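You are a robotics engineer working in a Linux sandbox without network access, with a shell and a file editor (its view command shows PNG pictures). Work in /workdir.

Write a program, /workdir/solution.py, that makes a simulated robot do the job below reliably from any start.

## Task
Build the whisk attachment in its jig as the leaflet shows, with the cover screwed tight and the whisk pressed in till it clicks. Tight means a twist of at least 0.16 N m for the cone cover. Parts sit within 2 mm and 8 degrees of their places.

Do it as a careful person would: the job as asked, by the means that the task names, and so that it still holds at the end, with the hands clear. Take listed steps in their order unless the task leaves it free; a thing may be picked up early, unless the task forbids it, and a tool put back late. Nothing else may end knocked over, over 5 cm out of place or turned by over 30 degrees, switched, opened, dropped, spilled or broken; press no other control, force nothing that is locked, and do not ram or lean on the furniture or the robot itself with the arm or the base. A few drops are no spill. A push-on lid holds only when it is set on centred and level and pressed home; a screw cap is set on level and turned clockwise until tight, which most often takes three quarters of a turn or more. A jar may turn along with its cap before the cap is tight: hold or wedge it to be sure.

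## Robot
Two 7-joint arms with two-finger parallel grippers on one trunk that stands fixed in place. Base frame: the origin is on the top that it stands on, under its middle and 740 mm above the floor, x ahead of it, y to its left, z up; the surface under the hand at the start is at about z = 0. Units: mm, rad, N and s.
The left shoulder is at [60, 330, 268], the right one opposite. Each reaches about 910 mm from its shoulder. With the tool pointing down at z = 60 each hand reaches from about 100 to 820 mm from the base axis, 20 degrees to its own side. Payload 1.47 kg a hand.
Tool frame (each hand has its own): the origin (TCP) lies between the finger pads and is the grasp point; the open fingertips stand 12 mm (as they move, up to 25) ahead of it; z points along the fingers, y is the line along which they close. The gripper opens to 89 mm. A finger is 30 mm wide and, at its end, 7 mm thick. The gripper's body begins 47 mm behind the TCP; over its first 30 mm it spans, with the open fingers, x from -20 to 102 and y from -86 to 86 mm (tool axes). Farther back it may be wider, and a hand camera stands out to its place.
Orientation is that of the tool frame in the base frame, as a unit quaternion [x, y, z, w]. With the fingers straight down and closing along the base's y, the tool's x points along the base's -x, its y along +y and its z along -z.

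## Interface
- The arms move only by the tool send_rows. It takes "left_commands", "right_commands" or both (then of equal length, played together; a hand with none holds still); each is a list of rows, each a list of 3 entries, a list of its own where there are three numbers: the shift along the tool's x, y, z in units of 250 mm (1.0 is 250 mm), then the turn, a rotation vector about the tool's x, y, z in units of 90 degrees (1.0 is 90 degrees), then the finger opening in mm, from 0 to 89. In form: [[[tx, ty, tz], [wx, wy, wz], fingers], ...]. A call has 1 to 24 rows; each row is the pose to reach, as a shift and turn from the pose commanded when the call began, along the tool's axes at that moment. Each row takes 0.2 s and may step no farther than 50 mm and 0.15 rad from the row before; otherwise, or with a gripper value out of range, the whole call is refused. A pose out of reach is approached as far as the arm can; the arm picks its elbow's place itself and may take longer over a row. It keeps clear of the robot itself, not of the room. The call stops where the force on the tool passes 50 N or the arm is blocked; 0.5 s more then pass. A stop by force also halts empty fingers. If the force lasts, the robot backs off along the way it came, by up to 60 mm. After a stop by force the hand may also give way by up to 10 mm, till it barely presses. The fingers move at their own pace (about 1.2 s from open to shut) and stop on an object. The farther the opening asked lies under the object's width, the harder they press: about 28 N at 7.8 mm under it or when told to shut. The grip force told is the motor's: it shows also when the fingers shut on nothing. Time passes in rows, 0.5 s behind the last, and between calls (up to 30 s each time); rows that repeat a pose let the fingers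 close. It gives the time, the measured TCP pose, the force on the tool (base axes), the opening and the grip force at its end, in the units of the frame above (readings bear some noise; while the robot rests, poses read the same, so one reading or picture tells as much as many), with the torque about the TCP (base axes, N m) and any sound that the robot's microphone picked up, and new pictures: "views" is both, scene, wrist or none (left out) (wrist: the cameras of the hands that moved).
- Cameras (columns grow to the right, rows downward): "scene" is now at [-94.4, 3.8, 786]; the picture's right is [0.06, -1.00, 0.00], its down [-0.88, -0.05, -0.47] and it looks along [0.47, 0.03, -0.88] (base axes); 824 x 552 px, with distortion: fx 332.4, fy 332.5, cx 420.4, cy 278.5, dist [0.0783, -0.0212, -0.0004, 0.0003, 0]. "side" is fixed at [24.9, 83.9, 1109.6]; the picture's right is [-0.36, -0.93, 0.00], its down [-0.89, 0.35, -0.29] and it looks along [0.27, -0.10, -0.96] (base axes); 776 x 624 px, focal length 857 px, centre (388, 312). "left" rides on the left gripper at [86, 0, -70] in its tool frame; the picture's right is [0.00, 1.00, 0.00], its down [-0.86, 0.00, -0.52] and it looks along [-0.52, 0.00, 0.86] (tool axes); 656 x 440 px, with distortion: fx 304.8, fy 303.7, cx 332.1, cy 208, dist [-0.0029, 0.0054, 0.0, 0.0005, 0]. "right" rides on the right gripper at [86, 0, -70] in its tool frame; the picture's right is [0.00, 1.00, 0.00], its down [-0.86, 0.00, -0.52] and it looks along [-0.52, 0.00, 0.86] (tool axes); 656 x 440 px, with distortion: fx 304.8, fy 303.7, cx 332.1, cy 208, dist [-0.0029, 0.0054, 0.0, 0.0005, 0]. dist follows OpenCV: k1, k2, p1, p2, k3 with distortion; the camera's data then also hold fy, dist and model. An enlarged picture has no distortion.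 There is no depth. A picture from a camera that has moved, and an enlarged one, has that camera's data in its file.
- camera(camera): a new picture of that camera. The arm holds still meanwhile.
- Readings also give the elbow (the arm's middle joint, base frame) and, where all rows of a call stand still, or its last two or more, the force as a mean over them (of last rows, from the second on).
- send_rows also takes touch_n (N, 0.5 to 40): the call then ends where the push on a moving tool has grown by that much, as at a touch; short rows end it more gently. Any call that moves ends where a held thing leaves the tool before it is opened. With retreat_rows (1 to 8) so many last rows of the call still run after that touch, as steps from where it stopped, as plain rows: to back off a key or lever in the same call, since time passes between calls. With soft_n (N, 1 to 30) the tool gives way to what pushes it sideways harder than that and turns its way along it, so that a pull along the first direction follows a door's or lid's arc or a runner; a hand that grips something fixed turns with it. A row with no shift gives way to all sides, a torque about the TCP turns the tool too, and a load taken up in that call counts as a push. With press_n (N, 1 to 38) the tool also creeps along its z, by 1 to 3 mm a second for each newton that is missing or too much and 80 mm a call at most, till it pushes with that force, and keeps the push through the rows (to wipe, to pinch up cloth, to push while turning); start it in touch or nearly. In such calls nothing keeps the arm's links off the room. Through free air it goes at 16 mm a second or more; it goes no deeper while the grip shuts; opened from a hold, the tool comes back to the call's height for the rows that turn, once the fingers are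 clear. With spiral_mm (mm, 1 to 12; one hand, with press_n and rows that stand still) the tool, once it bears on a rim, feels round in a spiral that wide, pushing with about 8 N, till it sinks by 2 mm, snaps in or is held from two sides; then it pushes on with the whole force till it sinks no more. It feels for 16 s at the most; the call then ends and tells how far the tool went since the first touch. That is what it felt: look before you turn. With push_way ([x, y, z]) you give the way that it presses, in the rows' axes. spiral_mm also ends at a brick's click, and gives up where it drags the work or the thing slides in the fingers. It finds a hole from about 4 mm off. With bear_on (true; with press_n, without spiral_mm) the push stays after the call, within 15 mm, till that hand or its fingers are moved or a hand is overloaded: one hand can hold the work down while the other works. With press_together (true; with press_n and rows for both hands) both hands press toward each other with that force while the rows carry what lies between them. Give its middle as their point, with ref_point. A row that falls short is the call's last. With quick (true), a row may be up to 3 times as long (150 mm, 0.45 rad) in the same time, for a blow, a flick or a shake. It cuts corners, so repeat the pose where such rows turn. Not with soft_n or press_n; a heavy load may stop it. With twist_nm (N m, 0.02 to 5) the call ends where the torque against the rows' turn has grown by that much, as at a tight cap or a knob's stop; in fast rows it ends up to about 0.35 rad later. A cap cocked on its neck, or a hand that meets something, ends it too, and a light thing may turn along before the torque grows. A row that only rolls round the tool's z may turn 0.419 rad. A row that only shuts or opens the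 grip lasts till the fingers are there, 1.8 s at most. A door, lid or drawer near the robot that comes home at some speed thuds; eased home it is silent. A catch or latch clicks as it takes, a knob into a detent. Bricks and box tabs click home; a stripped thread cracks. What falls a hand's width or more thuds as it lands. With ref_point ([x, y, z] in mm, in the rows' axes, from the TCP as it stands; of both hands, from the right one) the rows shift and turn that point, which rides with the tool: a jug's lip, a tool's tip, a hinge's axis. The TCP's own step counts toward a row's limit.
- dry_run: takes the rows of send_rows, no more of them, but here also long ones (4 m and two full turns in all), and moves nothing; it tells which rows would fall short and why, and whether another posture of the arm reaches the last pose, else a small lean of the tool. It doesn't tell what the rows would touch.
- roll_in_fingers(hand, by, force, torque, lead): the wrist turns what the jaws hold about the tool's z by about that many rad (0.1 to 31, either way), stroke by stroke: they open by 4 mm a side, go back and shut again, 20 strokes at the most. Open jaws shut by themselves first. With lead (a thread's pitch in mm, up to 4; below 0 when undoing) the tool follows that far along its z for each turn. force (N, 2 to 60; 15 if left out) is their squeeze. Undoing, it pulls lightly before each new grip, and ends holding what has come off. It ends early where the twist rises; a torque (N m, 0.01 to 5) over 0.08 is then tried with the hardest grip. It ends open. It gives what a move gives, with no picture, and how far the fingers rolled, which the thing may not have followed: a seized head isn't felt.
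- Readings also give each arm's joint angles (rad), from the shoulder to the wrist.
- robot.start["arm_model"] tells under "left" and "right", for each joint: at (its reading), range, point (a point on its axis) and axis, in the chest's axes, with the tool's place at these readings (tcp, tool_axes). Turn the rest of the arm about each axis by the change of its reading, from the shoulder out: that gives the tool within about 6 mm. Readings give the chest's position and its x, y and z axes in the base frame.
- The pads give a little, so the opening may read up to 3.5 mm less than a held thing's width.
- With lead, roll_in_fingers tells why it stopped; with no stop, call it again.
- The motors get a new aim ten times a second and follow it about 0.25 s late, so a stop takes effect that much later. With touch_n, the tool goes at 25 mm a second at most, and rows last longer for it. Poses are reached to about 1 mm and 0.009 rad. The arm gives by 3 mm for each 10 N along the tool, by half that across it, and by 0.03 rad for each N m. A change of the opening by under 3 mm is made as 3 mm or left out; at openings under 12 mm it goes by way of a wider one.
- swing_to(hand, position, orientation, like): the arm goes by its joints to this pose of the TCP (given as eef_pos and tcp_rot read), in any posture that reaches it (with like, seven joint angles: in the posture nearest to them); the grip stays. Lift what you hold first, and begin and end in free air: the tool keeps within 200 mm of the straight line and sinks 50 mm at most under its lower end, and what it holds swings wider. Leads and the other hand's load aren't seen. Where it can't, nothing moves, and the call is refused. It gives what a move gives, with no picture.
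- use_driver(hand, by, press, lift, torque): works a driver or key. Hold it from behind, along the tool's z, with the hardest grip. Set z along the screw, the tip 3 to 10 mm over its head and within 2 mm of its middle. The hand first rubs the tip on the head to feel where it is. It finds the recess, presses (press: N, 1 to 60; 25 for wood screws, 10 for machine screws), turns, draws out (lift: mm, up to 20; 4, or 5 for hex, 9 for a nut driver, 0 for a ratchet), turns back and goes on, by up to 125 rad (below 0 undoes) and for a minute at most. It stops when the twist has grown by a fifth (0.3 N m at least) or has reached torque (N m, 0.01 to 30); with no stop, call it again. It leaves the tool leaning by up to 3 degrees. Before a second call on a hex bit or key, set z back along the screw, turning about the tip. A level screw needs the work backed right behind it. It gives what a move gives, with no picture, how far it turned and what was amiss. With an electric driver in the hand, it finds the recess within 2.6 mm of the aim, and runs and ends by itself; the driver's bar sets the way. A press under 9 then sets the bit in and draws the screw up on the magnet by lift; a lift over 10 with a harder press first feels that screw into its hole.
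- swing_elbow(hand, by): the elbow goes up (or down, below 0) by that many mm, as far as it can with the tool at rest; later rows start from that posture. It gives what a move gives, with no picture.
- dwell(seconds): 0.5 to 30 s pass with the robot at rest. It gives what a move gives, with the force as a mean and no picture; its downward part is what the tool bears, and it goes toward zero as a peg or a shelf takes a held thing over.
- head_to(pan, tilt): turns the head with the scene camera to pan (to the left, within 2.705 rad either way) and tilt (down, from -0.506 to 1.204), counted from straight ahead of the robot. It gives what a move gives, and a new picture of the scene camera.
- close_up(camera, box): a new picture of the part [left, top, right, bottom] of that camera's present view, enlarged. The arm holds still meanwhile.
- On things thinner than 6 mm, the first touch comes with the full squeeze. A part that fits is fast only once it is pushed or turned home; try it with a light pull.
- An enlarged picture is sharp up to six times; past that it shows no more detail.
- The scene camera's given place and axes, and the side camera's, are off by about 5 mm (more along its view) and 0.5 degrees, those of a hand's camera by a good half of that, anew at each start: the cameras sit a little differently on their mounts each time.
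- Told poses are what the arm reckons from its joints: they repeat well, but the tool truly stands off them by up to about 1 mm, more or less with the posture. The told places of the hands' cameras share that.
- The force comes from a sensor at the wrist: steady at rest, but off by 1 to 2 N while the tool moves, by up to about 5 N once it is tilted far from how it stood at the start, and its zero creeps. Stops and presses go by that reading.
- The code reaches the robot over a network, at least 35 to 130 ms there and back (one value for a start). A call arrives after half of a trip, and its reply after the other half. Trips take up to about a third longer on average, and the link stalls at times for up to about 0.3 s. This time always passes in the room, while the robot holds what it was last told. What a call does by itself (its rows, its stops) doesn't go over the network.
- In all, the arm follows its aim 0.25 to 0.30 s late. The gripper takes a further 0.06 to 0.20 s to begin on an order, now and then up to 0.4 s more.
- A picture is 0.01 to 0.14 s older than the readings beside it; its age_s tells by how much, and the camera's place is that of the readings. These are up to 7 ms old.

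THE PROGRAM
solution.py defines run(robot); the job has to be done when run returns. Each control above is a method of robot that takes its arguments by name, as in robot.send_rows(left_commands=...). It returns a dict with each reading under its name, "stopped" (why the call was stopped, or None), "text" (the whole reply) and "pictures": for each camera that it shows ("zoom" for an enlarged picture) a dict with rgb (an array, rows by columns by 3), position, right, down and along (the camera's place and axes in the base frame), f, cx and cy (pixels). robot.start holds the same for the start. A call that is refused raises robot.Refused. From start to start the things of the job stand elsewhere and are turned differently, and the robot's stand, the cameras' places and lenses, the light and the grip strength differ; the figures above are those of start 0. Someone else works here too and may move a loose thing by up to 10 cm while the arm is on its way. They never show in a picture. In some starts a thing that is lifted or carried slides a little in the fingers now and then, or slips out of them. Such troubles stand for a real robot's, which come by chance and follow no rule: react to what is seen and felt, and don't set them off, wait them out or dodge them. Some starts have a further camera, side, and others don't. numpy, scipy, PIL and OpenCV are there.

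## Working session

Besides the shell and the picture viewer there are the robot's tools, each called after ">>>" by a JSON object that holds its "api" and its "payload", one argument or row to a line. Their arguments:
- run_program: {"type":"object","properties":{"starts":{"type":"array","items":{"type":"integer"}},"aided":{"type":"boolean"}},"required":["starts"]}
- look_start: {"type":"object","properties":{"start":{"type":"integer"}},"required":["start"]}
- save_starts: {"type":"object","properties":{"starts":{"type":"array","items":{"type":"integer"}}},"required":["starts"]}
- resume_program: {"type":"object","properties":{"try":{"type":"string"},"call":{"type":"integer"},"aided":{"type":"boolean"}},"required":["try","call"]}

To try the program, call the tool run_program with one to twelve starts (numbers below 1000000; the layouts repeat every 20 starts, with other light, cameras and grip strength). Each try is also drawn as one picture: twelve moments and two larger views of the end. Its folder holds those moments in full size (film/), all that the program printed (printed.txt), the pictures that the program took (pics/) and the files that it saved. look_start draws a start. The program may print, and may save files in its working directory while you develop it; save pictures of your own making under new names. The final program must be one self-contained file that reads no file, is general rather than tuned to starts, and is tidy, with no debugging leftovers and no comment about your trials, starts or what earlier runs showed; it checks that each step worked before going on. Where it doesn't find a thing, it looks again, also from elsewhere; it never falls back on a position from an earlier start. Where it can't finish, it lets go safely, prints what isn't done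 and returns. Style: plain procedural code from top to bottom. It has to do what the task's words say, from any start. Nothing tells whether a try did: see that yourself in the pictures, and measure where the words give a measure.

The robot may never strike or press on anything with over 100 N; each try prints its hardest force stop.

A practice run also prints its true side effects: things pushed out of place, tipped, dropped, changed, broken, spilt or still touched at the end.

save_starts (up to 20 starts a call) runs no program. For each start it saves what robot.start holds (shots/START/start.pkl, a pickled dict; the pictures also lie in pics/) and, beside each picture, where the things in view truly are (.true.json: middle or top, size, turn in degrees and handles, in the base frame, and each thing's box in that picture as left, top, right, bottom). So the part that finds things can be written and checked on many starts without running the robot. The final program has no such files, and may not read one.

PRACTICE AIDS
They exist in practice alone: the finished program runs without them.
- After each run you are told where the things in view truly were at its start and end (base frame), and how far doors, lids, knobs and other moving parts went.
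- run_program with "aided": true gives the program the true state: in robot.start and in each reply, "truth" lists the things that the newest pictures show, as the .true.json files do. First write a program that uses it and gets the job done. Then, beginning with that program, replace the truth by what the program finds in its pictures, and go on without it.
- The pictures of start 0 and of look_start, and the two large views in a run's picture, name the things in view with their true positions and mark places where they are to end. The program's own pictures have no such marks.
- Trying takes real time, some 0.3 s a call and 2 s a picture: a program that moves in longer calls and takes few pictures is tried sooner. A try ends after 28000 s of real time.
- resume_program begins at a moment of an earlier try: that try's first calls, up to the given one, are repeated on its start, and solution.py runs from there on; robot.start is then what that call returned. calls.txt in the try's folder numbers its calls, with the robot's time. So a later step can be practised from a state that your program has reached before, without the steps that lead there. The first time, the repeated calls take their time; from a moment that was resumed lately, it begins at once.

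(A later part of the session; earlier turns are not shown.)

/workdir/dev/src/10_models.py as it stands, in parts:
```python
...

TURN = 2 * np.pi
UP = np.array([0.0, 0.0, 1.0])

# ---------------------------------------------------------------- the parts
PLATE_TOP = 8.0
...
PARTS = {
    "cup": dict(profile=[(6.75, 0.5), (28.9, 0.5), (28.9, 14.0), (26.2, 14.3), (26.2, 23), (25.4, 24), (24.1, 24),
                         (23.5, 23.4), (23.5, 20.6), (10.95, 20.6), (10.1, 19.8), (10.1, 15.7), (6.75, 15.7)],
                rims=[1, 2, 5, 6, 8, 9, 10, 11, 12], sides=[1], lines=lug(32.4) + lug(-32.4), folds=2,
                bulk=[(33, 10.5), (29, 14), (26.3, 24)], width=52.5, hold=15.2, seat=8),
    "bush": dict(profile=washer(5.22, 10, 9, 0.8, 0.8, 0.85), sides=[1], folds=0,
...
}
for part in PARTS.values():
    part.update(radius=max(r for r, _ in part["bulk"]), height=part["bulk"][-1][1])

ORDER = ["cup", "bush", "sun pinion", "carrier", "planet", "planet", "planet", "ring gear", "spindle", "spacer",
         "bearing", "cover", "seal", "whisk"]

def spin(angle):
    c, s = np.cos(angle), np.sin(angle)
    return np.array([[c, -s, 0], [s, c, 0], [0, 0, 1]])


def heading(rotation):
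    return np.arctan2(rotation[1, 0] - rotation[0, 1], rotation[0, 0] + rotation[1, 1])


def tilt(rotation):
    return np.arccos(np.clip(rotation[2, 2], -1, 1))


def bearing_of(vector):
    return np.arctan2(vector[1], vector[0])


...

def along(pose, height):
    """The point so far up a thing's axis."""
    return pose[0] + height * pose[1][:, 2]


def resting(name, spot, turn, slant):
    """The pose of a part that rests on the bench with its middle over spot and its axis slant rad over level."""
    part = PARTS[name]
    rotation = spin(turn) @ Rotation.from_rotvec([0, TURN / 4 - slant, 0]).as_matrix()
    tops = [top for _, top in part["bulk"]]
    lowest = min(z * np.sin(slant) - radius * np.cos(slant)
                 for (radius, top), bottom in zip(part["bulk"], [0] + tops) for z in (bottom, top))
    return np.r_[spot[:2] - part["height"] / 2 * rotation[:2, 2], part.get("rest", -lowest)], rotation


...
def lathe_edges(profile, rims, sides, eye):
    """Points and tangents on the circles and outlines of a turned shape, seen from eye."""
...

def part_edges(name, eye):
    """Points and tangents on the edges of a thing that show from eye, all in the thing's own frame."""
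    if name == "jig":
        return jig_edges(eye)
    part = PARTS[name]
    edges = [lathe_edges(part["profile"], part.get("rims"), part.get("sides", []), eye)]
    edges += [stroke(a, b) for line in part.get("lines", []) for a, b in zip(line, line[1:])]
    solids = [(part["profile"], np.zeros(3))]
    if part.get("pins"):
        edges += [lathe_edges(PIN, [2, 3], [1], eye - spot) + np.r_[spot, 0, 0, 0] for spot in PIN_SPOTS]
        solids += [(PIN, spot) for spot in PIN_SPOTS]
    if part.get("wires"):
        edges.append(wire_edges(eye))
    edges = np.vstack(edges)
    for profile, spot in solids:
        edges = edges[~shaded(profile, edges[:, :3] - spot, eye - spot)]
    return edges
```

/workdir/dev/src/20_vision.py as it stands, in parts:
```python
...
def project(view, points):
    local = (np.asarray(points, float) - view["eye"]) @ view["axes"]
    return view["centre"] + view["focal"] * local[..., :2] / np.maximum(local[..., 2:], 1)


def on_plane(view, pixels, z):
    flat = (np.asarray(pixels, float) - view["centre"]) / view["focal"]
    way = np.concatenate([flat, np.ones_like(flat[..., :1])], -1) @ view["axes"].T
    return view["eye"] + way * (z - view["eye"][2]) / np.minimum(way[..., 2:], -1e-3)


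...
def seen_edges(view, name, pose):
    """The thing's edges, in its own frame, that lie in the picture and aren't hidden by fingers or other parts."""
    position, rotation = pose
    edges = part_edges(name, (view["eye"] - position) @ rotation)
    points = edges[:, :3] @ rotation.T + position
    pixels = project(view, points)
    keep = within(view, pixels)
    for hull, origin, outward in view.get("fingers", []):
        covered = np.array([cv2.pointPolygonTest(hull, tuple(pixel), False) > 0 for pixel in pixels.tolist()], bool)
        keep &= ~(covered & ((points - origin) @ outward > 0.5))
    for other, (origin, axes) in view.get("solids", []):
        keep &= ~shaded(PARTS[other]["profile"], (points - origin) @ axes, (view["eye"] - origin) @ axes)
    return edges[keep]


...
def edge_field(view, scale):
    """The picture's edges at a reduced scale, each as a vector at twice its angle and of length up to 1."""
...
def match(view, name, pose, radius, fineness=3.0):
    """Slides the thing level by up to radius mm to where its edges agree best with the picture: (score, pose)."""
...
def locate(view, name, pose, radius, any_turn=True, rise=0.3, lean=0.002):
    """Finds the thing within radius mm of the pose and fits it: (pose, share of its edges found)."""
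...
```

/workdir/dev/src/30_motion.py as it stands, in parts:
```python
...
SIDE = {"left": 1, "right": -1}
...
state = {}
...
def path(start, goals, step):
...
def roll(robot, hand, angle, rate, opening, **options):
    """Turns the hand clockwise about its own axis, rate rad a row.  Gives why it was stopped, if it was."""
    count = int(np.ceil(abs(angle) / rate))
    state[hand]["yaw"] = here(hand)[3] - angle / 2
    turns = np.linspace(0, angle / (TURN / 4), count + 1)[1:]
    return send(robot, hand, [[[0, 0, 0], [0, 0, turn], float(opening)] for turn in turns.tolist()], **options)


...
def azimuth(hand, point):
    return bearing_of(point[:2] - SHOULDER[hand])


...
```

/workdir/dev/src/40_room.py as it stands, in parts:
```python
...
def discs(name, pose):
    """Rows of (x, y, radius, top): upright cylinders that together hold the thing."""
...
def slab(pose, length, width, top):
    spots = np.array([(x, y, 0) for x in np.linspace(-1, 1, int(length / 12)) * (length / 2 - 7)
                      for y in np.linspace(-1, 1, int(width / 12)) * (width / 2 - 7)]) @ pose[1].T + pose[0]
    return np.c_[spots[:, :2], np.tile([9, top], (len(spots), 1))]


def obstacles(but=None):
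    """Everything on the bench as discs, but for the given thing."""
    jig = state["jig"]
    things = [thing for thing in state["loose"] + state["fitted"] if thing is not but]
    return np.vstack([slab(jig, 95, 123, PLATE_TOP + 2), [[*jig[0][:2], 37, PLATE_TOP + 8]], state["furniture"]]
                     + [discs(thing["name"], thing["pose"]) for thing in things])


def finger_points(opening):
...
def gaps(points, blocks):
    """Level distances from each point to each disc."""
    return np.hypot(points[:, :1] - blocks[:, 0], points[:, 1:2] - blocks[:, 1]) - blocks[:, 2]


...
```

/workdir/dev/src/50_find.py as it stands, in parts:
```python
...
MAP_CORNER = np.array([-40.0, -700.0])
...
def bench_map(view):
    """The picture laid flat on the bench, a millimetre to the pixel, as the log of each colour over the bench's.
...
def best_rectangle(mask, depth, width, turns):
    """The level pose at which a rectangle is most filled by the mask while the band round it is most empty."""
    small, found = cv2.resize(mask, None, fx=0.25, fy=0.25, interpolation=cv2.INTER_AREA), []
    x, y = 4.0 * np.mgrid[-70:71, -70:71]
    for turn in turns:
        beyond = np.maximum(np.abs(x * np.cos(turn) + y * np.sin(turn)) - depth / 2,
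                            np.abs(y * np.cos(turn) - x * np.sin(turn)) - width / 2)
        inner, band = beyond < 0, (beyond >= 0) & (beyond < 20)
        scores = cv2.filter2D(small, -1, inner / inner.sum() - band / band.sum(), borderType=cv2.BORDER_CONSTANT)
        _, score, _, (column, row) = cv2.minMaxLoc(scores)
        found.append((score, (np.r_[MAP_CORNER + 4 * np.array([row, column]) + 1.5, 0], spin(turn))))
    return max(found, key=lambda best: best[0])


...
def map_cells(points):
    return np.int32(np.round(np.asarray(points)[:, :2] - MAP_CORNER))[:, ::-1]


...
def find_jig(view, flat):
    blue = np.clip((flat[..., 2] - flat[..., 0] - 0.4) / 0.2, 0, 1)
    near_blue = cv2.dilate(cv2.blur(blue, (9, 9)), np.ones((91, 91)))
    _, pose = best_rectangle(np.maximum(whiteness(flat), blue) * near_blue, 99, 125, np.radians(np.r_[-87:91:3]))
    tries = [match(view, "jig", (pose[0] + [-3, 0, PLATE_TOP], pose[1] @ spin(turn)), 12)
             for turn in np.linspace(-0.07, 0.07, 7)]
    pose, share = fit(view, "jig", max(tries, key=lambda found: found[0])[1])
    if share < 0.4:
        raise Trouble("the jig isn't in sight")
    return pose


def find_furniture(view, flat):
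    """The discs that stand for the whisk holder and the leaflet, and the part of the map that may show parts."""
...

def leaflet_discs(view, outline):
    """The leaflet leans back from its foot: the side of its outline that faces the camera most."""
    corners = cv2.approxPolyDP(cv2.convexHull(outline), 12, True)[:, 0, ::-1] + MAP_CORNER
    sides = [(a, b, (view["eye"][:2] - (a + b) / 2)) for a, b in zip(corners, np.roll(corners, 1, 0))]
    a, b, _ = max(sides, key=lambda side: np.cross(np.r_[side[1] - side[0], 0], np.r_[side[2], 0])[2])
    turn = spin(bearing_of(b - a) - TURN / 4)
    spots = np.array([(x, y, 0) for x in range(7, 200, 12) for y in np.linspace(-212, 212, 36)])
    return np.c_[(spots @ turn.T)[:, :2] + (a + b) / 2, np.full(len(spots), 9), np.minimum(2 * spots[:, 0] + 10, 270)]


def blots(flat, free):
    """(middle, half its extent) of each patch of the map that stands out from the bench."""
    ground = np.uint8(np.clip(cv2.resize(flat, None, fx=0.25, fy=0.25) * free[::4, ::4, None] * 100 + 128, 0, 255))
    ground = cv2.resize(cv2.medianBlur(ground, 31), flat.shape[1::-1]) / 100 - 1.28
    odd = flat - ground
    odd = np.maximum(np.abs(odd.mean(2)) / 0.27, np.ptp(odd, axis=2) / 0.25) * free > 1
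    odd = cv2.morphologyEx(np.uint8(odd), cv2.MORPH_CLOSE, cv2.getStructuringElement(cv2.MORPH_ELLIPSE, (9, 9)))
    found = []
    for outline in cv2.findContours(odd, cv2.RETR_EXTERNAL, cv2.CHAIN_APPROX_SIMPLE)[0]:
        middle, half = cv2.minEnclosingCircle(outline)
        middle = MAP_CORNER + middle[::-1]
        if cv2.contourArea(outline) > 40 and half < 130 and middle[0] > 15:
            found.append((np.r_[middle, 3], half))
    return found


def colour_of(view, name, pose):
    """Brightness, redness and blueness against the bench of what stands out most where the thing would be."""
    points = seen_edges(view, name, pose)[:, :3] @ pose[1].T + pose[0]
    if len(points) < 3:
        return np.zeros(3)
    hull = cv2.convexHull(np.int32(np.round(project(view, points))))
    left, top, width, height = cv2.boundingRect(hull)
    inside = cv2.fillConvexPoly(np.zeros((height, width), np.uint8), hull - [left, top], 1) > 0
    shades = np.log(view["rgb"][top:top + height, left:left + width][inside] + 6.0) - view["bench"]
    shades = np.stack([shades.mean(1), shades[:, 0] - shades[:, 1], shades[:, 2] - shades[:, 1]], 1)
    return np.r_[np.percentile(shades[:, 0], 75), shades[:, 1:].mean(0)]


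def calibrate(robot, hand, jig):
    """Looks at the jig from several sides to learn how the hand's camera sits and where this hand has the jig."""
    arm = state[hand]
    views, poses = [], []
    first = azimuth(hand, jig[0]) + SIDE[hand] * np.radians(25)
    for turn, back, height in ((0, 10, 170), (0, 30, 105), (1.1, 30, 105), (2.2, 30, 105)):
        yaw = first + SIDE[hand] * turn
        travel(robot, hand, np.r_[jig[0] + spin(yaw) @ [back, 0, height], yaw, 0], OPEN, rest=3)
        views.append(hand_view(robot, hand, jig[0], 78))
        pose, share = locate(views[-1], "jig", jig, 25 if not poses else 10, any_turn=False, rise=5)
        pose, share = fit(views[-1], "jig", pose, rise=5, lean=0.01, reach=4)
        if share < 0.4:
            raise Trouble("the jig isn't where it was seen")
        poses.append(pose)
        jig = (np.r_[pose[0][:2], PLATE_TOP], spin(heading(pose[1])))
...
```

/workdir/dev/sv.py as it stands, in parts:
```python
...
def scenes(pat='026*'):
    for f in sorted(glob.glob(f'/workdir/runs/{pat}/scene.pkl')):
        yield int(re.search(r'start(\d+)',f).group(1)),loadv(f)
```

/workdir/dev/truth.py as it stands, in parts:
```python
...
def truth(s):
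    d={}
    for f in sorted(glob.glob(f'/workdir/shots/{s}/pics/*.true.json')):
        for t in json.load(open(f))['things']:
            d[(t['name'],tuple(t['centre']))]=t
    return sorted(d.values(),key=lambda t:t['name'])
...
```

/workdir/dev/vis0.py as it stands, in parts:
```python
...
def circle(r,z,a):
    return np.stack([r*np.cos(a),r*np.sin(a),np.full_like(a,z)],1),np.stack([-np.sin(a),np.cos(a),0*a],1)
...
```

```bash
cd /workdir && export OMP_NUM_THREADS=1 && cp -r dev/src dev/src_bak1 && python - <<'E'
import re
f='dev/src/50_find.py'; s=open(f).read()
a=s.index('def leaflet_discs'); b=s.index('def colour_of')
s=s[:a]+'''def leaflet_discs(view, outline):
    """The leaflet leans back from its foot: the side of its outline that faces the camera most."""
    corners = cv2.approxPolyDP(cv2.convexHull(outline), 12, True)[:, 0, ::-1] + MAP_CORNER
    sides = []
    for a, b in zip(corners, np.roll(corners, 1, 0)):
        inward = (b - a)[::-1] * [1, -1]
        inward = inward * np.sign(inward @ (corners.mean(0) - a))
        sides.append((inward @ (a - view["eye"][:2]), (a + b) / 2, bearing_of(inward)))
    _, foot, turn = max(sides, key=lambda side: side[0])
    spots = np.array([(x, y, 0) for x in range(7, 200, 12) for y in np.linspace(-212, 212, 36)])
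    return np.c_[(spots @ spin(turn).T)[:, :2] + foot, np.full(len(spots), 9), np.minimum(2 * spots[:, 0] + 10, 270)]


def disc_kernel(size):
    return cv2.getStructuringElement(cv2.MORPH_ELLIPSE, (size, size))


def odd_places(flat, free):
    """Where the map stands out from the bench; thin shadows don't count."""
    ground = np.uint8(np.clip(cv2.resize(flat * free[..., None], None, fx=0.25, fy=0.25) * 100 + 128, 0, 255))
    odd = flat - cv2.resize(cv2.medianBlur(ground, 31), flat.shape[1::-1]) / 100 + 1.28
    dark = cv2.morphologyEx(np.uint8(odd.mean(2) < -0.27) * free, cv2.MORPH_OPEN, disc_kernel(5))
    vivid = np.uint8((odd.mean(2) > 0.27) | (np.ptp(odd, axis=2) > 0.25)) * free
    return cv2.morphologyEx(dark | cv2.morphologyEx(vivid, cv2.MORPH_OPEN, np.ones((2, 2))), cv2.MORPH_CLOSE, disc_kernel(7))


def blots(odd):
    """(middle, half its extent) of each odd patch; long ones come in pieces."""
    count, labels, stats, _ = cv2.connectedComponentsWithStats(odd)
    found = []
    for label in range(1, count):
        left, top, width, height, area = stats[label]
        if 40 < area < 15000:
            points = np.argwhere(labels[top:top + height, left:left + width] == label) + [top, left] + MAP_CORNER
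            pieces = [points.astype(np.float32)]
            while pieces:
                points = pieces.pop()
                middle, half = cv2.minEnclosingCircle(points)
                if half > 52:
                    beyond = (points - middle) @ np.linalg.svd(points - middle, full_matrices=False)[2][0] > 0
                    pieces += [points[beyond], points[~beyond]]
                elif len(points) > 40 and middle[0] > 15:
                    found.append((np.r_[middle, 3], half))
    return found


'''+s[b:]
open(f,'w').write(s)
E
cat > /tmp/t3.py <<'E'
import sys; sys.path.insert(0,'/workdir/dev'); from sv import *
import collections
out=[]; C=collections.defaultdict(list)
for S,v in list(scenes('026*'))+list(scenes('029*')):
    t0=time.time(); m=bench_map(v); T={t['name']:t for t in truth(S%20)}
    state.update(fitted=[],loose=[]); state['jig']=find_jig(v,m); F,free=find_furniture(v,m); odd=odd_places(m,free); B=blots(odd)
    lf=T['leaflet']; R=spin(np.radians(lf['yaw']+90)); l=(np.c_[F[F[:,3]!=17][:,:2],np.zeros((F[:,3]!=17).sum())]-lf['centre'])@R
    miss=[t['name'] for t in truth(S%20) if t['name'] in NAMES and t['name']!='balloon whisk' and not any(np.linalg.norm(on_plane(v,project(v,t['centre']),3)-c)<h+10 for c,h in B)]
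    print(S,'jig',state['jig'][0].round(),round(np.degrees(heading(state['jig'][1])),1),'holder',(F[F[:,3]==17][:,:2].mean(0)-T['whisk holder']['centre'][:2]).round(),'leaf',l.min(0)[:2].round(),l.max(0)[:2].round(),len(B),round(time.time()-t0,1),miss)
    im=np.uint8(np.clip(np.exp(m)*110,0,255)*(1+free[...,None])/2)[:,:,::-1].copy()
    for c,h in B: cv2.circle(im,tuple(map_cells([c])[0].tolist()),int(h+3),(0,255,255),2)
    if S>=30 or S in(21,22,26): out.append(cv2.resize(im[::-1,::-1][100:,100:-100],None,fx=.33,fy=.33,interpolation=cv2.INTER_AREA))
    for t in truth(S%20):
        if t['name'] in NAMES and t['name']!='balloon whisk':
            n=NAMES[t['name']]; k=PARTS[n]['folds']; c={0:1,2:6,3:8}.get(k,3)
            s,p=max([match(v,n,resting(n,np.array(t['centre']),a*TURN/max(k,1)/c,TURN/4),16) for a in range(c)],key=lambda x:x[0]); C[n].append(np.r_[s,colour_of(v,n,p),np.linalg.norm(p[0][:2]-t['centre'][:2])])
np.set_printoptions(suppress=True,linewidth=200)
for n,c in C.items(): c=np.array(c); print(n,np.median(c,0).round(2),c.std(0).round(2),c.min(0).round(2),c.max(0).round(2))
while len(out)%4: out.append(out[0]*0)
cv2.imwrite('/workdir/tmp/m.jpg',np.vstack([np.hstack(out[k:k+4]) for k in range(0,len(out),4)]))
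E
python /tmp/t3.py
```

```text
23 jig [285.  -1.   8.] -0.6 holder [ 8. -5.] leaf [ -79. -214.] [122. 213.] 66 1.3 []
24 jig [388.  -8.   8.] -0.3 holder [ 10. -11.] leaf [ -75. -226.] [124. 201.] 55 1.3 []
27 jig [336.  -4.   8.] 1.0 holder [14. -9.] leaf [ -74. -218.] [120. 206.] 49 1.2 []
28 jig [384.  51.   8.] -0.0 holder [11.  1.] leaf [ -81. -212.] [122. 217.] 41 1.3 []
29 jig [ 414. -163.    8.] 45.5 holder [ 11. -13.] leaf [ -86. -224.] [110. 202.] 53 1.6 []
32 jig [ 376. -151.    8.] 0.1 holder [-1. -6.] leaf [ -90. -213.] [110. 214.] 43 1.3 []
33 jig [369.   9.   8.] 0.6 holder [-9. 11.] leaf [-101. -205.] [101. 224.] 55 1.3 []
36 jig [338.  53.   8.] 0.8 holder [10.  1.] leaf [ -77. -213.] [124. 215.] 45 1.5 []
21 jig [382.  56.   8.] 0.4 holder [7. 5.] leaf [ -85. -207.] [117. 221.] 53 1.4 []
22 jig [387.   0.   8.] 0.1 holder [11. -1.] leaf [ -79. -208.] [114. 216.] 55 1.3 []
26 jig [ 378. -102.    8.] 0.2 holder [-1. -8.] leaf [ -88. -224.] [107. 201.] 57 1.4 []
30 jig [392.   4.   8.] 0.6 holder [15. -1.] leaf [ -71. -208.] [130. 220.] 50 1.3 []
31 jig [378. -50.   8.] -0.4 holder [-1. -3.] leaf [ -88. -213.] [115. 216.] 56 1.4 []
34 jig [288.  -5.   8.] -0.0 holder [12. -9.] leaf [ -77. -220.] [123. 207.] 62 1.3 []
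35 jig [376. -47.   8.] -0.2 holder [-1.  1.] leaf [ -89. -210.] [112. 218.] 57 1.3 []
38 jig [380.   2.   8.] 0.4 holder [3. 3.] leaf [ -88. -208.] [114. 220.] 54 1.3 []
39 jig [383.  -1.   8.] -0.4 holder [ 7. -5.] leaf [ -81. -211.] [118. 216.] 49 1.2 []
40 jig [390. -34.   8.] -0.2 holder [11. 17.] leaf [ -73. -199.] [124. 227.] 51 1.3 ['planet gear']
45 jig [ 402. -157.    8.] 45.1 holder [-5. -2.] leaf [ -96. -211.] [ 99. 214.] 52 1.4 []
57 jig [282. -52.   8.] -0.3 holder [ 8. -7.] leaf [ -83. -216.] [115. 211.] 68 1.4 []
cover [ 0.8  -0.78  0.02  0.02  4.93] [0.04 0.06 0.01 0.01 4.21] [ 0.72 -0.92  0.01 -0.    0.69] [ 0.9  -0.7   0.05  0.03 18.69]
cup [ 0.7  -0.49  0.04  0.    4.85] [0.04 0.14 0.01 0.01 5.07] [ 0.63 -0.73  0.02 -0.01  0.85] [ 0.79 -0.13  0.06  0.02 18.4 ]
spindle [ 0.78  0.64  0.03 -0.01  6.56] [0.13 0.14 0.01 0.01 4.64] [ 0.2   0.28  0.01 -0.04  1.99] [ 0.85  0.79  0.04  0.   17.03]
carrier [ 0.6   0.13  0.44 -0.42  6.64] [0.08 0.07 0.06 0.07 4.19] [ 0.34 -0.03  0.23 -0.49  0.64] [ 0.71  0.2   0.49 -0.13 19.03]
planet [ 0.4   0.66  0.05 -0.08  6.27] [0.08 0.07 0.02 0.02 4.44] [ 0.16  0.48 -0.02 -0.12  1.37] [ 0.58  0.82  0.06 -0.04 18.93]
ring gear [ 0.59 -0.26 -0.43 -0.03  5.48] [0.06 0.11 0.07 0.01 4.53] [ 0.49 -0.47 -0.55 -0.05  2.09] [ 0.7  -0.05 -0.3  -0.02 19.34]
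spacer [ 0.88 -0.04 -0.52 -0.55  6.72] [0.05 0.09 0.06 0.05 3.66] [ 0.67 -0.26 -0.63 -0.65  2.28] [ 0.92  0.05 -0.38 -0.42 17.75]
bearing [ 0.81  0.18  0.15 -0.02  6.35] [0.12 0.27 0.04 0.01 4.06] [ 0.34 -0.49  0.07 -0.05  1.75] [ 0.91  0.43  0.25 -0.01 18.51]
seal [ 0.9  -0.19  0.85 -0.07  6.19] [0.01 0.09 0.03 0.01 4.72] [ 0.88 -0.33  0.77 -0.08  1.43] [ 0.93 -0.06  0.89 -0.05 20.02]
sun pinion [0.47 0.32 0.01 0.   5.54] [0.08 0.19 0.01 0.01 4.72] [ 0.19 -0.07 -0.01 -0.01  1.67] [ 0.55  0.7   0.02  0.02 20.16]
bush [ 0.91  0.1   0.32 -0.53  5.62] [0.02 0.12 0.03 0.03 4.47] [ 0.87 -0.13  0.25 -0.59  1.55] [ 0.94  0.34  0.37 -0.49 19.32]
```

View /workdir/tmp/m.jpg

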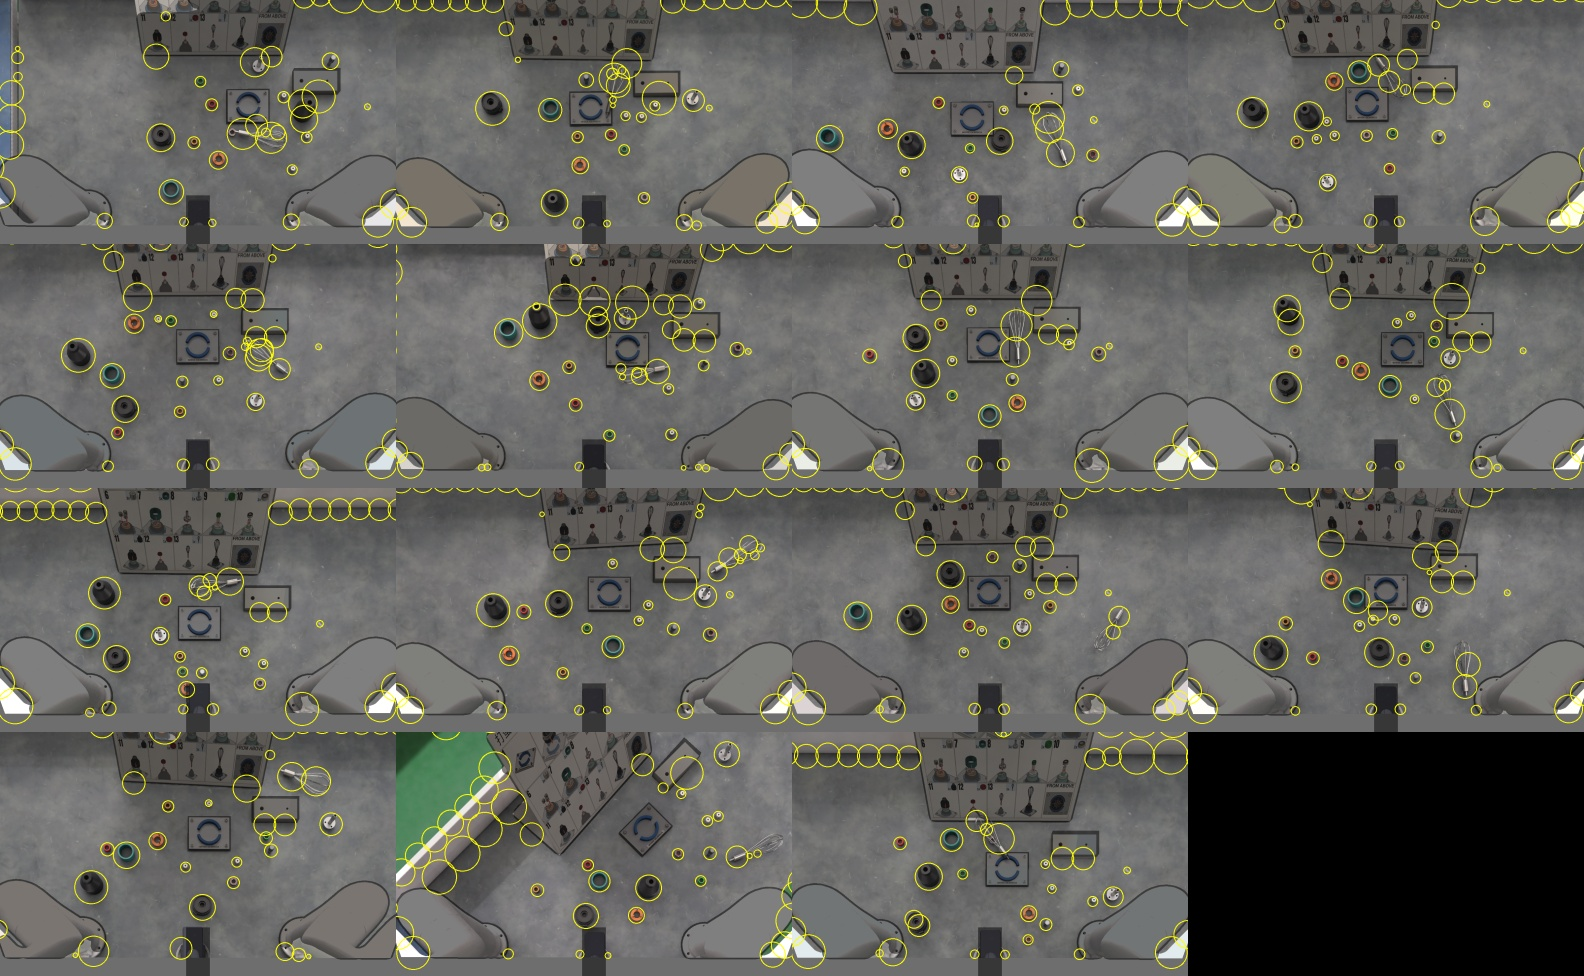

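```bash
cd /workdir && export OMP_NUM_THREADS=1 && python - <<'E'
f='dev/src/10_models.py'; s=open(f).read()
s=s.replace('''for part in PARTS.values():
    part.update(radius=max(r for r, _ in part["bulk"]), height=part["bulk"][-1][1])
''','''
# For each part: the share of its edges that usually shows from afar; its brightness, redness and blueness against
# the bench; the slants of its axis over level at which it may lie, besides standing; its plain shape from the side.
LOOKS = {
    "cup": (0.70, (-0.47, 0.04, 0.0), [-QUARTER, 0], None),
    "bush": (0.90, (0.1, 0.32, -0.53), [0], None),
    "sun pinion": (0.47, (0.3, 0.01, 0.0), [-QUARTER, 0], [(0, 0), (4.9, 0), (4.9, 15), (7.6, 15), (7.6, 29), (0, 29)]),
    "carrier": (0.60, (0.13, 0.44, -0.42), [-QUARTER, 0, -0.3], None),
    "planet": (0.42, (0.66, 0.05, -0.08), [0], [(2.25, 0), (7.5, 0), (7.5, 10.25), (2.25, 10.25)]),
    "ring gear": (0.60, (-0.26, -0.43, -0.03), [0], [(19.5, 0), (23.35, 0), (23.35, 18), (19.5, 18)]),
    "spindle": (0.78, (0.6, 0.03, -0.01), [-0.36], None),
    "spacer": (0.88, (-0.04, -0.52, -0.55), [0], None),
    "bearing": (0.80, (0.15, 0.15, -0.02), [0], None),
    "cover": (0.80, (-0.78, 0.02, 0.02), [-QUARTER, 0, -0.52], None),
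    "seal": (0.90, (-0.19, 0.85, -0.07), [0], None),
    "whisk": (0.45, None, [0.125], None),
}
for part, looks in zip(PARTS.values(), LOOKS.values()):
    part.update(zip(("usual", "colour", "slants", "plain"), looks),
                radius=max(r for r, _ in part["bulk"]), height=part["bulk"][-1][1])
''')
s=s.replace("TURN = 2 * np.pi\n","TURN = 2 * np.pi\nQUARTER = TURN / 4\n")
s=s.replace('''def part_edges(name, eye):''','''def part_edges(name, eye, fallen):''')
s=s.replace('''    part = PARTS[name]
    edges = [lathe_edges(''','''    part = PARTS[name]
    if fallen and part["plain"]:
        part = dict(profile=part["plain"], sides=[1, 3][:len(part["plain"]) // 2 - 1])
    edges = [lathe_edges(''')
s=s.replace('''def along(pose, height):''','''def upright(pose):
    return pose[1][2, 2] > 0.85


def along(pose, height):''')
open(f,'w').write(s)
f='dev/src/20_vision.py'; s=open(f).read()
s=s.replace("part_edges(name, (view[\"eye\"] - position) @ rotation)","part_edges(name, (view[\"eye\"] - position) @ rotation, not upright(pose))")
open(f,'w').write(s)
f='dev/src/40_room.py'; s=open(f).read()
s=s.replace('''def obstacles(but=None):
    """Everything on the bench as discs, but for the given thing."""
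    jig = state["jig"]
    things = [thing for thing in state["loose"] + state["fitted"] if thing is not but]
    return np.vstack([slab(jig, 95, 123, PLATE_TOP + 2), [[*jig[0][:2], 37, PLATE_TOP + 8]], state["furniture"]]
                     + [discs(thing["name"], thing["pose"]) for thing in things])
''','''def obstacles(but=None):
    """Everything on the bench as discs, but for the given thing."""
    jig = state["jig"]
    nuts = [[*(jig[0] + jig[1] @ [37 * x, 51 * y, 0])[:2], 6, PLATE_TOP + 4] for x in (-1, 1) for y in (-1, 1)]
    things = [thing for thing in state["loose"] + state["fitted"] if thing is not but]
    return np.vstack([slab(jig, 95, 123, PLATE_TOP), [[*jig[0][:2], 37, PLATE_TOP + 8]], nuts, state["furniture"]]
                     + [discs(thing["name"], thing["pose"]) for thing in things])
''')
open(f,'w').write(s)
f='dev/src/50_find.py'; s=open(f).read()
s=s.replace("for x in range(7, 200, 12) for y","for x in range(0, 200, 12) for y").replace("np.minimum(2 * spots[:, 0] + 10, 270)","np.minimum(2 * spots[:, 0] + 12, 270)")
a=s.index('def calibrate')
s=s[:a]+'''def merit_of(view, name, pose, score):
    """About 1 where the part truly is, by its edges and its colour."""
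    colour = np.array(PARTS[name]["colour"])
    spread = np.r_[0.25, 0.03 + 0.15 * np.abs(colour[1:]).max() * np.ones(2)]
    usual = PARTS[name]["usual"] if upright(pose) else 0.75
    return min(score / usual, 1.15) - 0.03 * np.sum(((colour_of(view, name, pose) - colour) / spread) ** 2)


def search(view, name, spot, radius, slant):
    """(merit, pose): where within radius mm of the spot the part agrees best with the picture at this slant."""
    part = PARTS[name]
    turns = np.arange(24) * TURN / 24
    if abs(slant) == QUARTER:
        turns = np.linspace(0, TURN / max(part["folds"], 1), {0: 1, 2: 4, 3: 8}.get(part["folds"], 3), endpoint=False)
    score, pose = max((match(view, name, resting(name, spot, turn, slant), radius) for turn in turns), key=first)
    return merit_of(view, name, pose, score), pose


def lying_whisk(spot, turn, twist, blocks):
    """The pose of the whisk with its middle over spot, its balloon on the bench and its ferrule on what lies there."""
    steps, way = np.arange(0, 46, 3.0), spin(turn)[:2, 0]
    under = np.where(gaps(spot[:2] + np.outer(steps - 79.5, way), blocks) < -1, blocks[:, 3], 0).max(1)
    slant = np.min((21.5 - np.minimum(under, 17) - np.where(steps < 10, 2.5, 7)) / (125 - steps))
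    position, rotation = resting("whisk", spot, turn, slant)
    return np.r_[position[:2], 21.5 - 125 * slant], rotation @ spin(twist)


def search_whisk(view, spot, turn, radius, sweep, blocks):
    """(merit, pose) of the whisk within radius mm and sweep rad of lying so."""
    for turns, twists in ((np.arange(-sweep, sweep + 0.01, 0.04), 3), (np.linspace(-0.03, 0.03, 5), 7)):
        score, pose = max((match(view, "whisk", lying_whisk(spot, turn + more, twist, blocks), radius, 1.6)
                           for more in turns for twist in np.arange(twists) * TURN / 8 / twists), key=first)
        spot, turn, radius = along(pose, 79.5), bearing_of(pose[1][:, 2]), 7
    return score / PARTS["whisk"]["usual"], pose


def whisk_hints(view, flat, free):
    """(middle, turn) for the places of the map where most fine edges run as the whisk's wires would."""
    field = edge_field(dict(image=cv2.GaussianBlur(flat * 80, (0, 0), 0.7)), 1)[0] * free[..., None]
    field = cv2.GaussianBlur(cv2.resize(field, None, fx=0.25, fy=0.25, interpolation=cv2.INTER_AREA), (0, 0), 0.7)
    edges, turns, scores = part_edges("whisk", np.array([-900.0, 0, 80]), True), np.arange(36) * TURN / 36, []
    for turn in turns:
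        x, y = (spin(turn)[:2, :2] @ [edges[:, 2] - 79.5, edges[:, 1]] / 4 + 23.5).astype(int)
        a, b = spin(turn)[:2, :2] @ [edges[:, 5], edges[:, 4]]
        kernel = np.zeros((47, 47, 2), np.float32)
        np.add.at(kernel, (x, y), np.c_[a * a - b * b, -2 * a * b])
        scores.append(sum(cv2.filter2D(field[..., k], -1, kernel[..., k], borderType=cv2.BORDER_CONSTANT) for k in (0, 1)))
    scores, hints = np.array(scores), []
    for _ in range(4):
        k, row, column = np.unravel_index(scores.argmax(), scores.shape)
        middle = np.r_[MAP_CORNER + 4 * np.array([row, column]) + 1.5, 3]
        ferrule, balloon = (on_plane(view, project(view, middle + way * spin(turns[k])[:, 0]), z)
                            for way, z in ((-45, 10), (45, 22)))
        hints.append(((ferrule + balloon) / 2, bearing_of(balloon - ferrule)))
        scores[np.arange(k - 3, k + 4) % 36, max(row - 12, 0):row + 13, max(column - 12, 0):column + 13] = 0
    return hints


def overlaps(name, pose, things):
    own = discs(name, pose)
    for thing in things:
        other = discs(thing["name"], thing["pose"])
        other = other[other[:, 2] < 8] if thing["name"] == "whisk" else other
        if (gaps(own, other) - own[:, 2:3]).min() < (-9 if thing["name"] == "whisk" else -3):
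            return True
    return False


def parts_in(view, flat, free, wanted, known):
    """The wanted parts that the picture shows besides the known ones, standing or not."""
    things, wanted, odd = list(known), list(wanted), odd_places(flat, free)
    if "whisk" in wanted:
        wanted.remove("whisk")
        shown = np.maximum(free, cv2.circle(0 * free, map_cells([state["jig"][0]])[0].tolist(), 95, 1, -1))
        merit, pose = max((search_whisk(view, *hint, 18, 0.16, obstacles()) for hint in whisk_hints(view, flat, shown)),
                          key=first)
        if merit > 0.6:
            things.append(dict(name="whisk", pose=pose, merit=merit))
    spots, tries = [(spot, half) for spot, half in blots(odd) if np.linalg.norm(spot[:2]) < 800], []
    for fallen, least in ((False, 0.8), (True, 0.5)):
        for name in set(wanted):
            part = PARTS[name]
            for spot, half in spots:
                if half > 0.55 * part["radius"] and not (fallen and half < 36 and overlaps("planet", (spot, np.eye(3)), things)):
                    middle = on_plane(view, project(view, spot), part["height"] / 2)
                    tries += [search(view, name, middle, max(half - part["radius"], 0) + 8, slant) + (name,)
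                              for slant in (part["slants"] if fallen else [QUARTER])]
        for merit, pose, name in sorted(tries, key=lambda found: -found[0] - PARTS[found[2]]["radius"] / 100):
            if merit > least and name in wanted and not overlaps(name, pose, things):
                things.append(dict(name=name, pose=pose, merit=merit))
                wanted.remove(name)
    view["tries"] = tries
    return things


'''+s[a:]
s=s.replace("key=lambda best: best[0]","key=first").replace("key=lambda found: found[0])","key=first)").replace("key=lambda side: side[0]","key=first")
s=s.replace("first = azimuth(hand, jig[0])","nearest = azimuth(hand, jig[0])").replace("yaw = first + SIDE","yaw = nearest + SIDE")
open(f,'w').write(s)
f='dev/src/10_models.py'; s=open(f).read()
s=s.replace("def spin(angle):","def first(pair):\n    return pair[0]\n\n\ndef spin(angle):")
open(f,'w').write(s)
E
cat > /tmp/t4.py <<'E'
import sys; sys.path.insert(0,'/workdir/dev'); from sv import *
import collections
sel=[int(a) for a in sys.argv[1:]]
for S,v in list(scenes('026*'))+list(scenes('029*')):
    if sel and S not in sel: continue
    t0=time.time(); m=bench_map(v); T=[t for t in truth(S%20) if t['name'] in NAMES]
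    state.update(fitted=[],loose=[]); state['jig']=find_jig(v,m); state['furniture'],free=find_furniture(v,m)
    things=parts_in(v,m,free,ORDER,[])
    def err(n,p): return min(np.linalg.norm(along(p,PARTS[n]['height']/2)[:2]-t['centre'][:2]) for t in T if NAMES[t['name']]==n)
    bad=[(t['name'],round(float(t['merit']),2),along(t['pose'],0).round().tolist(),round(np.degrees(tilt(t['pose'][1])))) for t in things if err(t['name'],t['pose'])>24 or (t['name']!='whisk' and not upright(t['pose']))]
    miss=collections.Counter(ORDER)-collections.Counter(t['name'] for t in things)
    low=sorted((round(float(t['merit']),2),t['name']) for t in things if t['name']!='whisk')[:2]
    false=sorted(((round(float(a),2),n,round(np.degrees(tilt(p[1])))) for a,p,n in v['tries'] if err(n,p)>30 and not overlaps(n,p,things)),reverse=True)[:2]
    w=[t for t in things if t['name']=='whisk']
    print(S,round(time.time()-t0),'s bad',bad,'miss',dict(miss),'low',low,'false',false,'whisk',[(round(float(t['merit']),2),round(err('whisk',t['pose'])),round(np.degrees(tilt(t['pose'][1])))) for t in w],flush=True)
E
(python /tmp/t4.py 23 24 27 28 29 32 33 36 21 22 > /tmp/a.txt 2>&1 & python /tmp/t4.py 26 30 31 34 35 38 39 40 45 57 > /tmp/b.txt 2>&1; wait); cat /tmp/a.txt /tmp/b.txt
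```

```text
23 11 s bad [] miss {} low [(0.83, 'ring gear'), (0.95, 'cup')] false [(0.73, 'sun pinion', 0), (0.57, 'planet', 0)] whisk [(1.2, 8, 87)]
24 18 s bad [('planet', 0.9, [552.0, -204.0, 8.0], 90)] miss {} low [(0.78, 'sun pinion'), (0.8, 'ring gear')] false [(0.89, 'planet', 90), (0.77, 'planet', 90)] whisk [(1.13, 12, 83)]
27 11 s bad [] miss {} low [(0.81, 'planet'), (0.81, 'sun pinion')] false [(0.69, 'sun pinion', 0), (0.51, 'planet', 0)] whisk [(1.42, 11, 83)]
Traceback (most recent call last):
  File "/tmp/t4.py", line 10, in <module>
    bad=[(t['name'],round(float(t['merit']),2),along(t['pose'],0).round().tolist(),round(np.degrees(tilt(t['pose'][1])))) for t in things if err(t['name'],t['pose'])>24 or (t['name']!='whisk' and not upright(t['pose']))]
                                                                                                                                             ~~~^^^^^^^^^^^^^^^^^^^^^
  File "/tmp/t4.py", line 9, in err
    def err(n,p): return min(np.linalg.norm(along(p,PARTS[n]['height']/2)[:2]-t['centre'][:2]) for t in T if NAMES[t['name']]==n)
                         ~~~^^^^^^^^^^^^^^^^^^^^^^^^^^^^^^^^^^^^^^^^^^^^^^^^^^^^^^^^^^^^^^^^^^^^^^^^^^^^^^^^^^^^^^^^^^^^^^^^^^^^^
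ValueError: min() iterable argument is empty
26 17 s bad [('cup', 0.74, [456.0, -13.0, 24.0], 180)] miss {} low [(0.73, 'planet'), (0.74, 'cup')] false [(0.69, 'planet', 90), (0.68, 'planet', 90)] whisk [(1.34, 3, 83)]
30 11 s bad [('planet', 0.79, [707.0, -232.0, 8.0], 90)] miss {} low [(0.79, 'planet'), (0.9, 'carrier')] false [(0.73, 'planet', 90), (0.72, 'planet', 90)] whisk [(1.32, 14, 83)]
31 16 s bad [('planet', 0.89, [652.0, 186.0, 8.0], 90), ('bearing', 0.68, [620.0, 173.0, 11.0], 90)] miss {} low [(0.68, 'bearing'), (0.87, 'planet')] false [(0.81, 'planet', 90), (0.8, 'planet', 90)] whisk [(1.2, 2, 83)]
34 24 s bad [('planet', 0.76, [661.0, -225.0, 8.0], 90)] miss {'carrier': 1} low [(0.76, 'planet'), (0.92, 'planet')] false [(0.66, 'planet', 90), (0.61, 'planet', 90)] whisk [(1.23, 9, 83)]
35 10 s bad [] miss {} low [(0.87, 'planet'), (0.88, 'planet')] false [(0.58, 'planet', 0), (0.48, 'planet', 0)] whisk [(1.37, 3, 83)]
38 13 s bad [('bearing', 0.85, [273.0, -364.0, 11.0], 90)] miss {} low [(0.83, 'sun pinion'), (0.85, 'bearing')] false [(0.75, 'bearing', 90), (0.68, 'bearing', 90)] whisk [(0.97, 5, 83)]
39 9 s bad [] miss {} low [(0.87, 'cup'), (0.88, 'planet')] false [(0.44, 'planet', 0), (0.44, 'planet', 0)] whisk [(1.24, 4, 83)]
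40 10 s bad [('planet', 0.91, [549.0, -193.0, 8.0], 90)] miss {} low [(0.91, 'planet'), (0.94, 'cover')] false [(0.81, 'planet', 90), (0.8, 'planet', 90)] whisk [(1.29, 18, 83)]
45 14 s bad [('planet', 0.85, [515.0, 208.0, 8.0], 90)] miss {} low [(0.8, 'spindle'), (0.85, 'planet')] false [(0.78, 'planet', 90), (0.71, 'planet', 90)] whisk [(1.26, 6, 83)]
57 14 s bad [('whisk', 0.69, [391.0, 650.0, 5.0], 83), ('bearing', 0.82, [23.0, 42.0, 11.0], 90)] miss {} low [(0.82, 'bearing'), (0.88, 'planet')] false [(0.84, 'sun pinion', 0), (0.73, 'bearing', 90)] whisk [(0.69, 652, 83)]
```

```bash
cd /workdir && export OMP_NUM_THREADS=1 && cat > /tmp/t5.py <<'E'
import sys; sys.path.insert(0,'/workdir/dev'); from sv import *
np.set_printoptions(suppress=True,precision=2)
out=[]
for S,v in list(scenes('026*'))+list(scenes('029*')):
    m=bench_map(v)
    for t in truth(S%20):
        if t['name'] in NAMES and t['name']!='balloon whisk':
            n=NAMES[t['name']]; mer,p=search(v,n,np.array(t['centre']),20,QUARTER)
            if mer<0.8:
                s=match(v,n,p,1)[0]; p2,sh=locate(v,n,p,3)
                print(len(out),S,n,round(mer,2),round(s,2),colour_of(v,n,p),'refit',round(match(v,n,p2,1)[0],2),round(sh,2))
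                u,w=project(v,along(p,PARTS[n]['height']/2)).astype(int)
                im=cv2.resize(cv2.copyMakeBorder(v['rgb'],60,60,60,60,0)[w:w+120,u:u+120,::-1],(240,240),interpolation=cv2.INTER_CUBIC)
                e=seen_edges(v,n,p)
                for a,b in (project(v,e[::2,:3]@p[1].T+p[0])-[u-60,w-60])*2+.5: im[int(np.clip(b,0,239)),int(np.clip(a,0,239))]=(0,255,0)
                out.append(im)
while len(out)%6: out.append(out[0]*0)
cv2.imwrite('/workdir/tmp/m.jpg',np.vstack([np.hstack(out[k:k+6]) for k in range(0,len(out),6)]))
E
python /tmp/t5.py
```

```text
0 27 sun pinion 0.77 0.37 [ 0.26  0.02 -0.  ] refit 0.54 0.82
1 28 sun pinion 0.76 0.37 [0.   0.   0.01] refit 0.48 0.82
2 29 planet 0.67 0.33 [ 0.77 -0.02 -0.04] refit 0.35 0.82
3 29 planet 0.73 0.31 [ 0.75  0.05 -0.09] refit 0.41 0.87
4 33 planet 0.79 0.32 [ 0.68  0.05 -0.09] refit 0.43 0.87
5 36 bearing 0.76 0.74 [-0.17  0.25 -0.04] refit 0.73 0.73
6 22 planet 0.75 0.32 [ 0.56  0.05 -0.09] refit 0.4 0.86
7 22 sun pinion 0.76 0.35 [0.25 0.02 0.  ] refit 0.5 0.77
8 26 planet 0.71 0.3 [ 0.62  0.04 -0.08] refit 0.38 0.82
9 31 planet 0.76 0.33 [ 0.58  0.05 -0.12] refit 0.44 0.85
10 31 bearing 0.62 0.71 [-0.49  0.23 -0.05] refit 0.71 0.86
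11 34 carrier 0.16 0.34 [ 0.14  0.23 -0.13] refit 0.38 0.58
12 34 planet 0.51 0.22 [ 0.5   0.05 -0.07] refit 0.23 0.81
13 38 bearing 0.76 0.72 [-0.36  0.19 -0.04] refit 0.73 0.91
14 38 sun pinion 0.79 0.38 [ 0.12  0.   -0.  ] refit 0.48 0.83
15 40 spindle 0.74 0.72 [ 0.65  0.02 -0.01] refit 0.78 0.86
16 40 planet 0.77 0.32 [ 0.53  0.06 -0.09] refit 0.43 0.85
17 45 spindle 0.8 0.64 [0.43 0.03 0.  ] refit 0.65 0.89
18 45 planet 0.71 0.3 [ 0.77  0.05 -0.07] refit 0.4 0.87
19 45 planet 0.7 0.3 [ 0.75  0.04 -0.06] refit 0.44 0.89
20 57 bearing 0.38 0.34 [ 0.14  0.09 -0.03] refit 0.35 0.83
```

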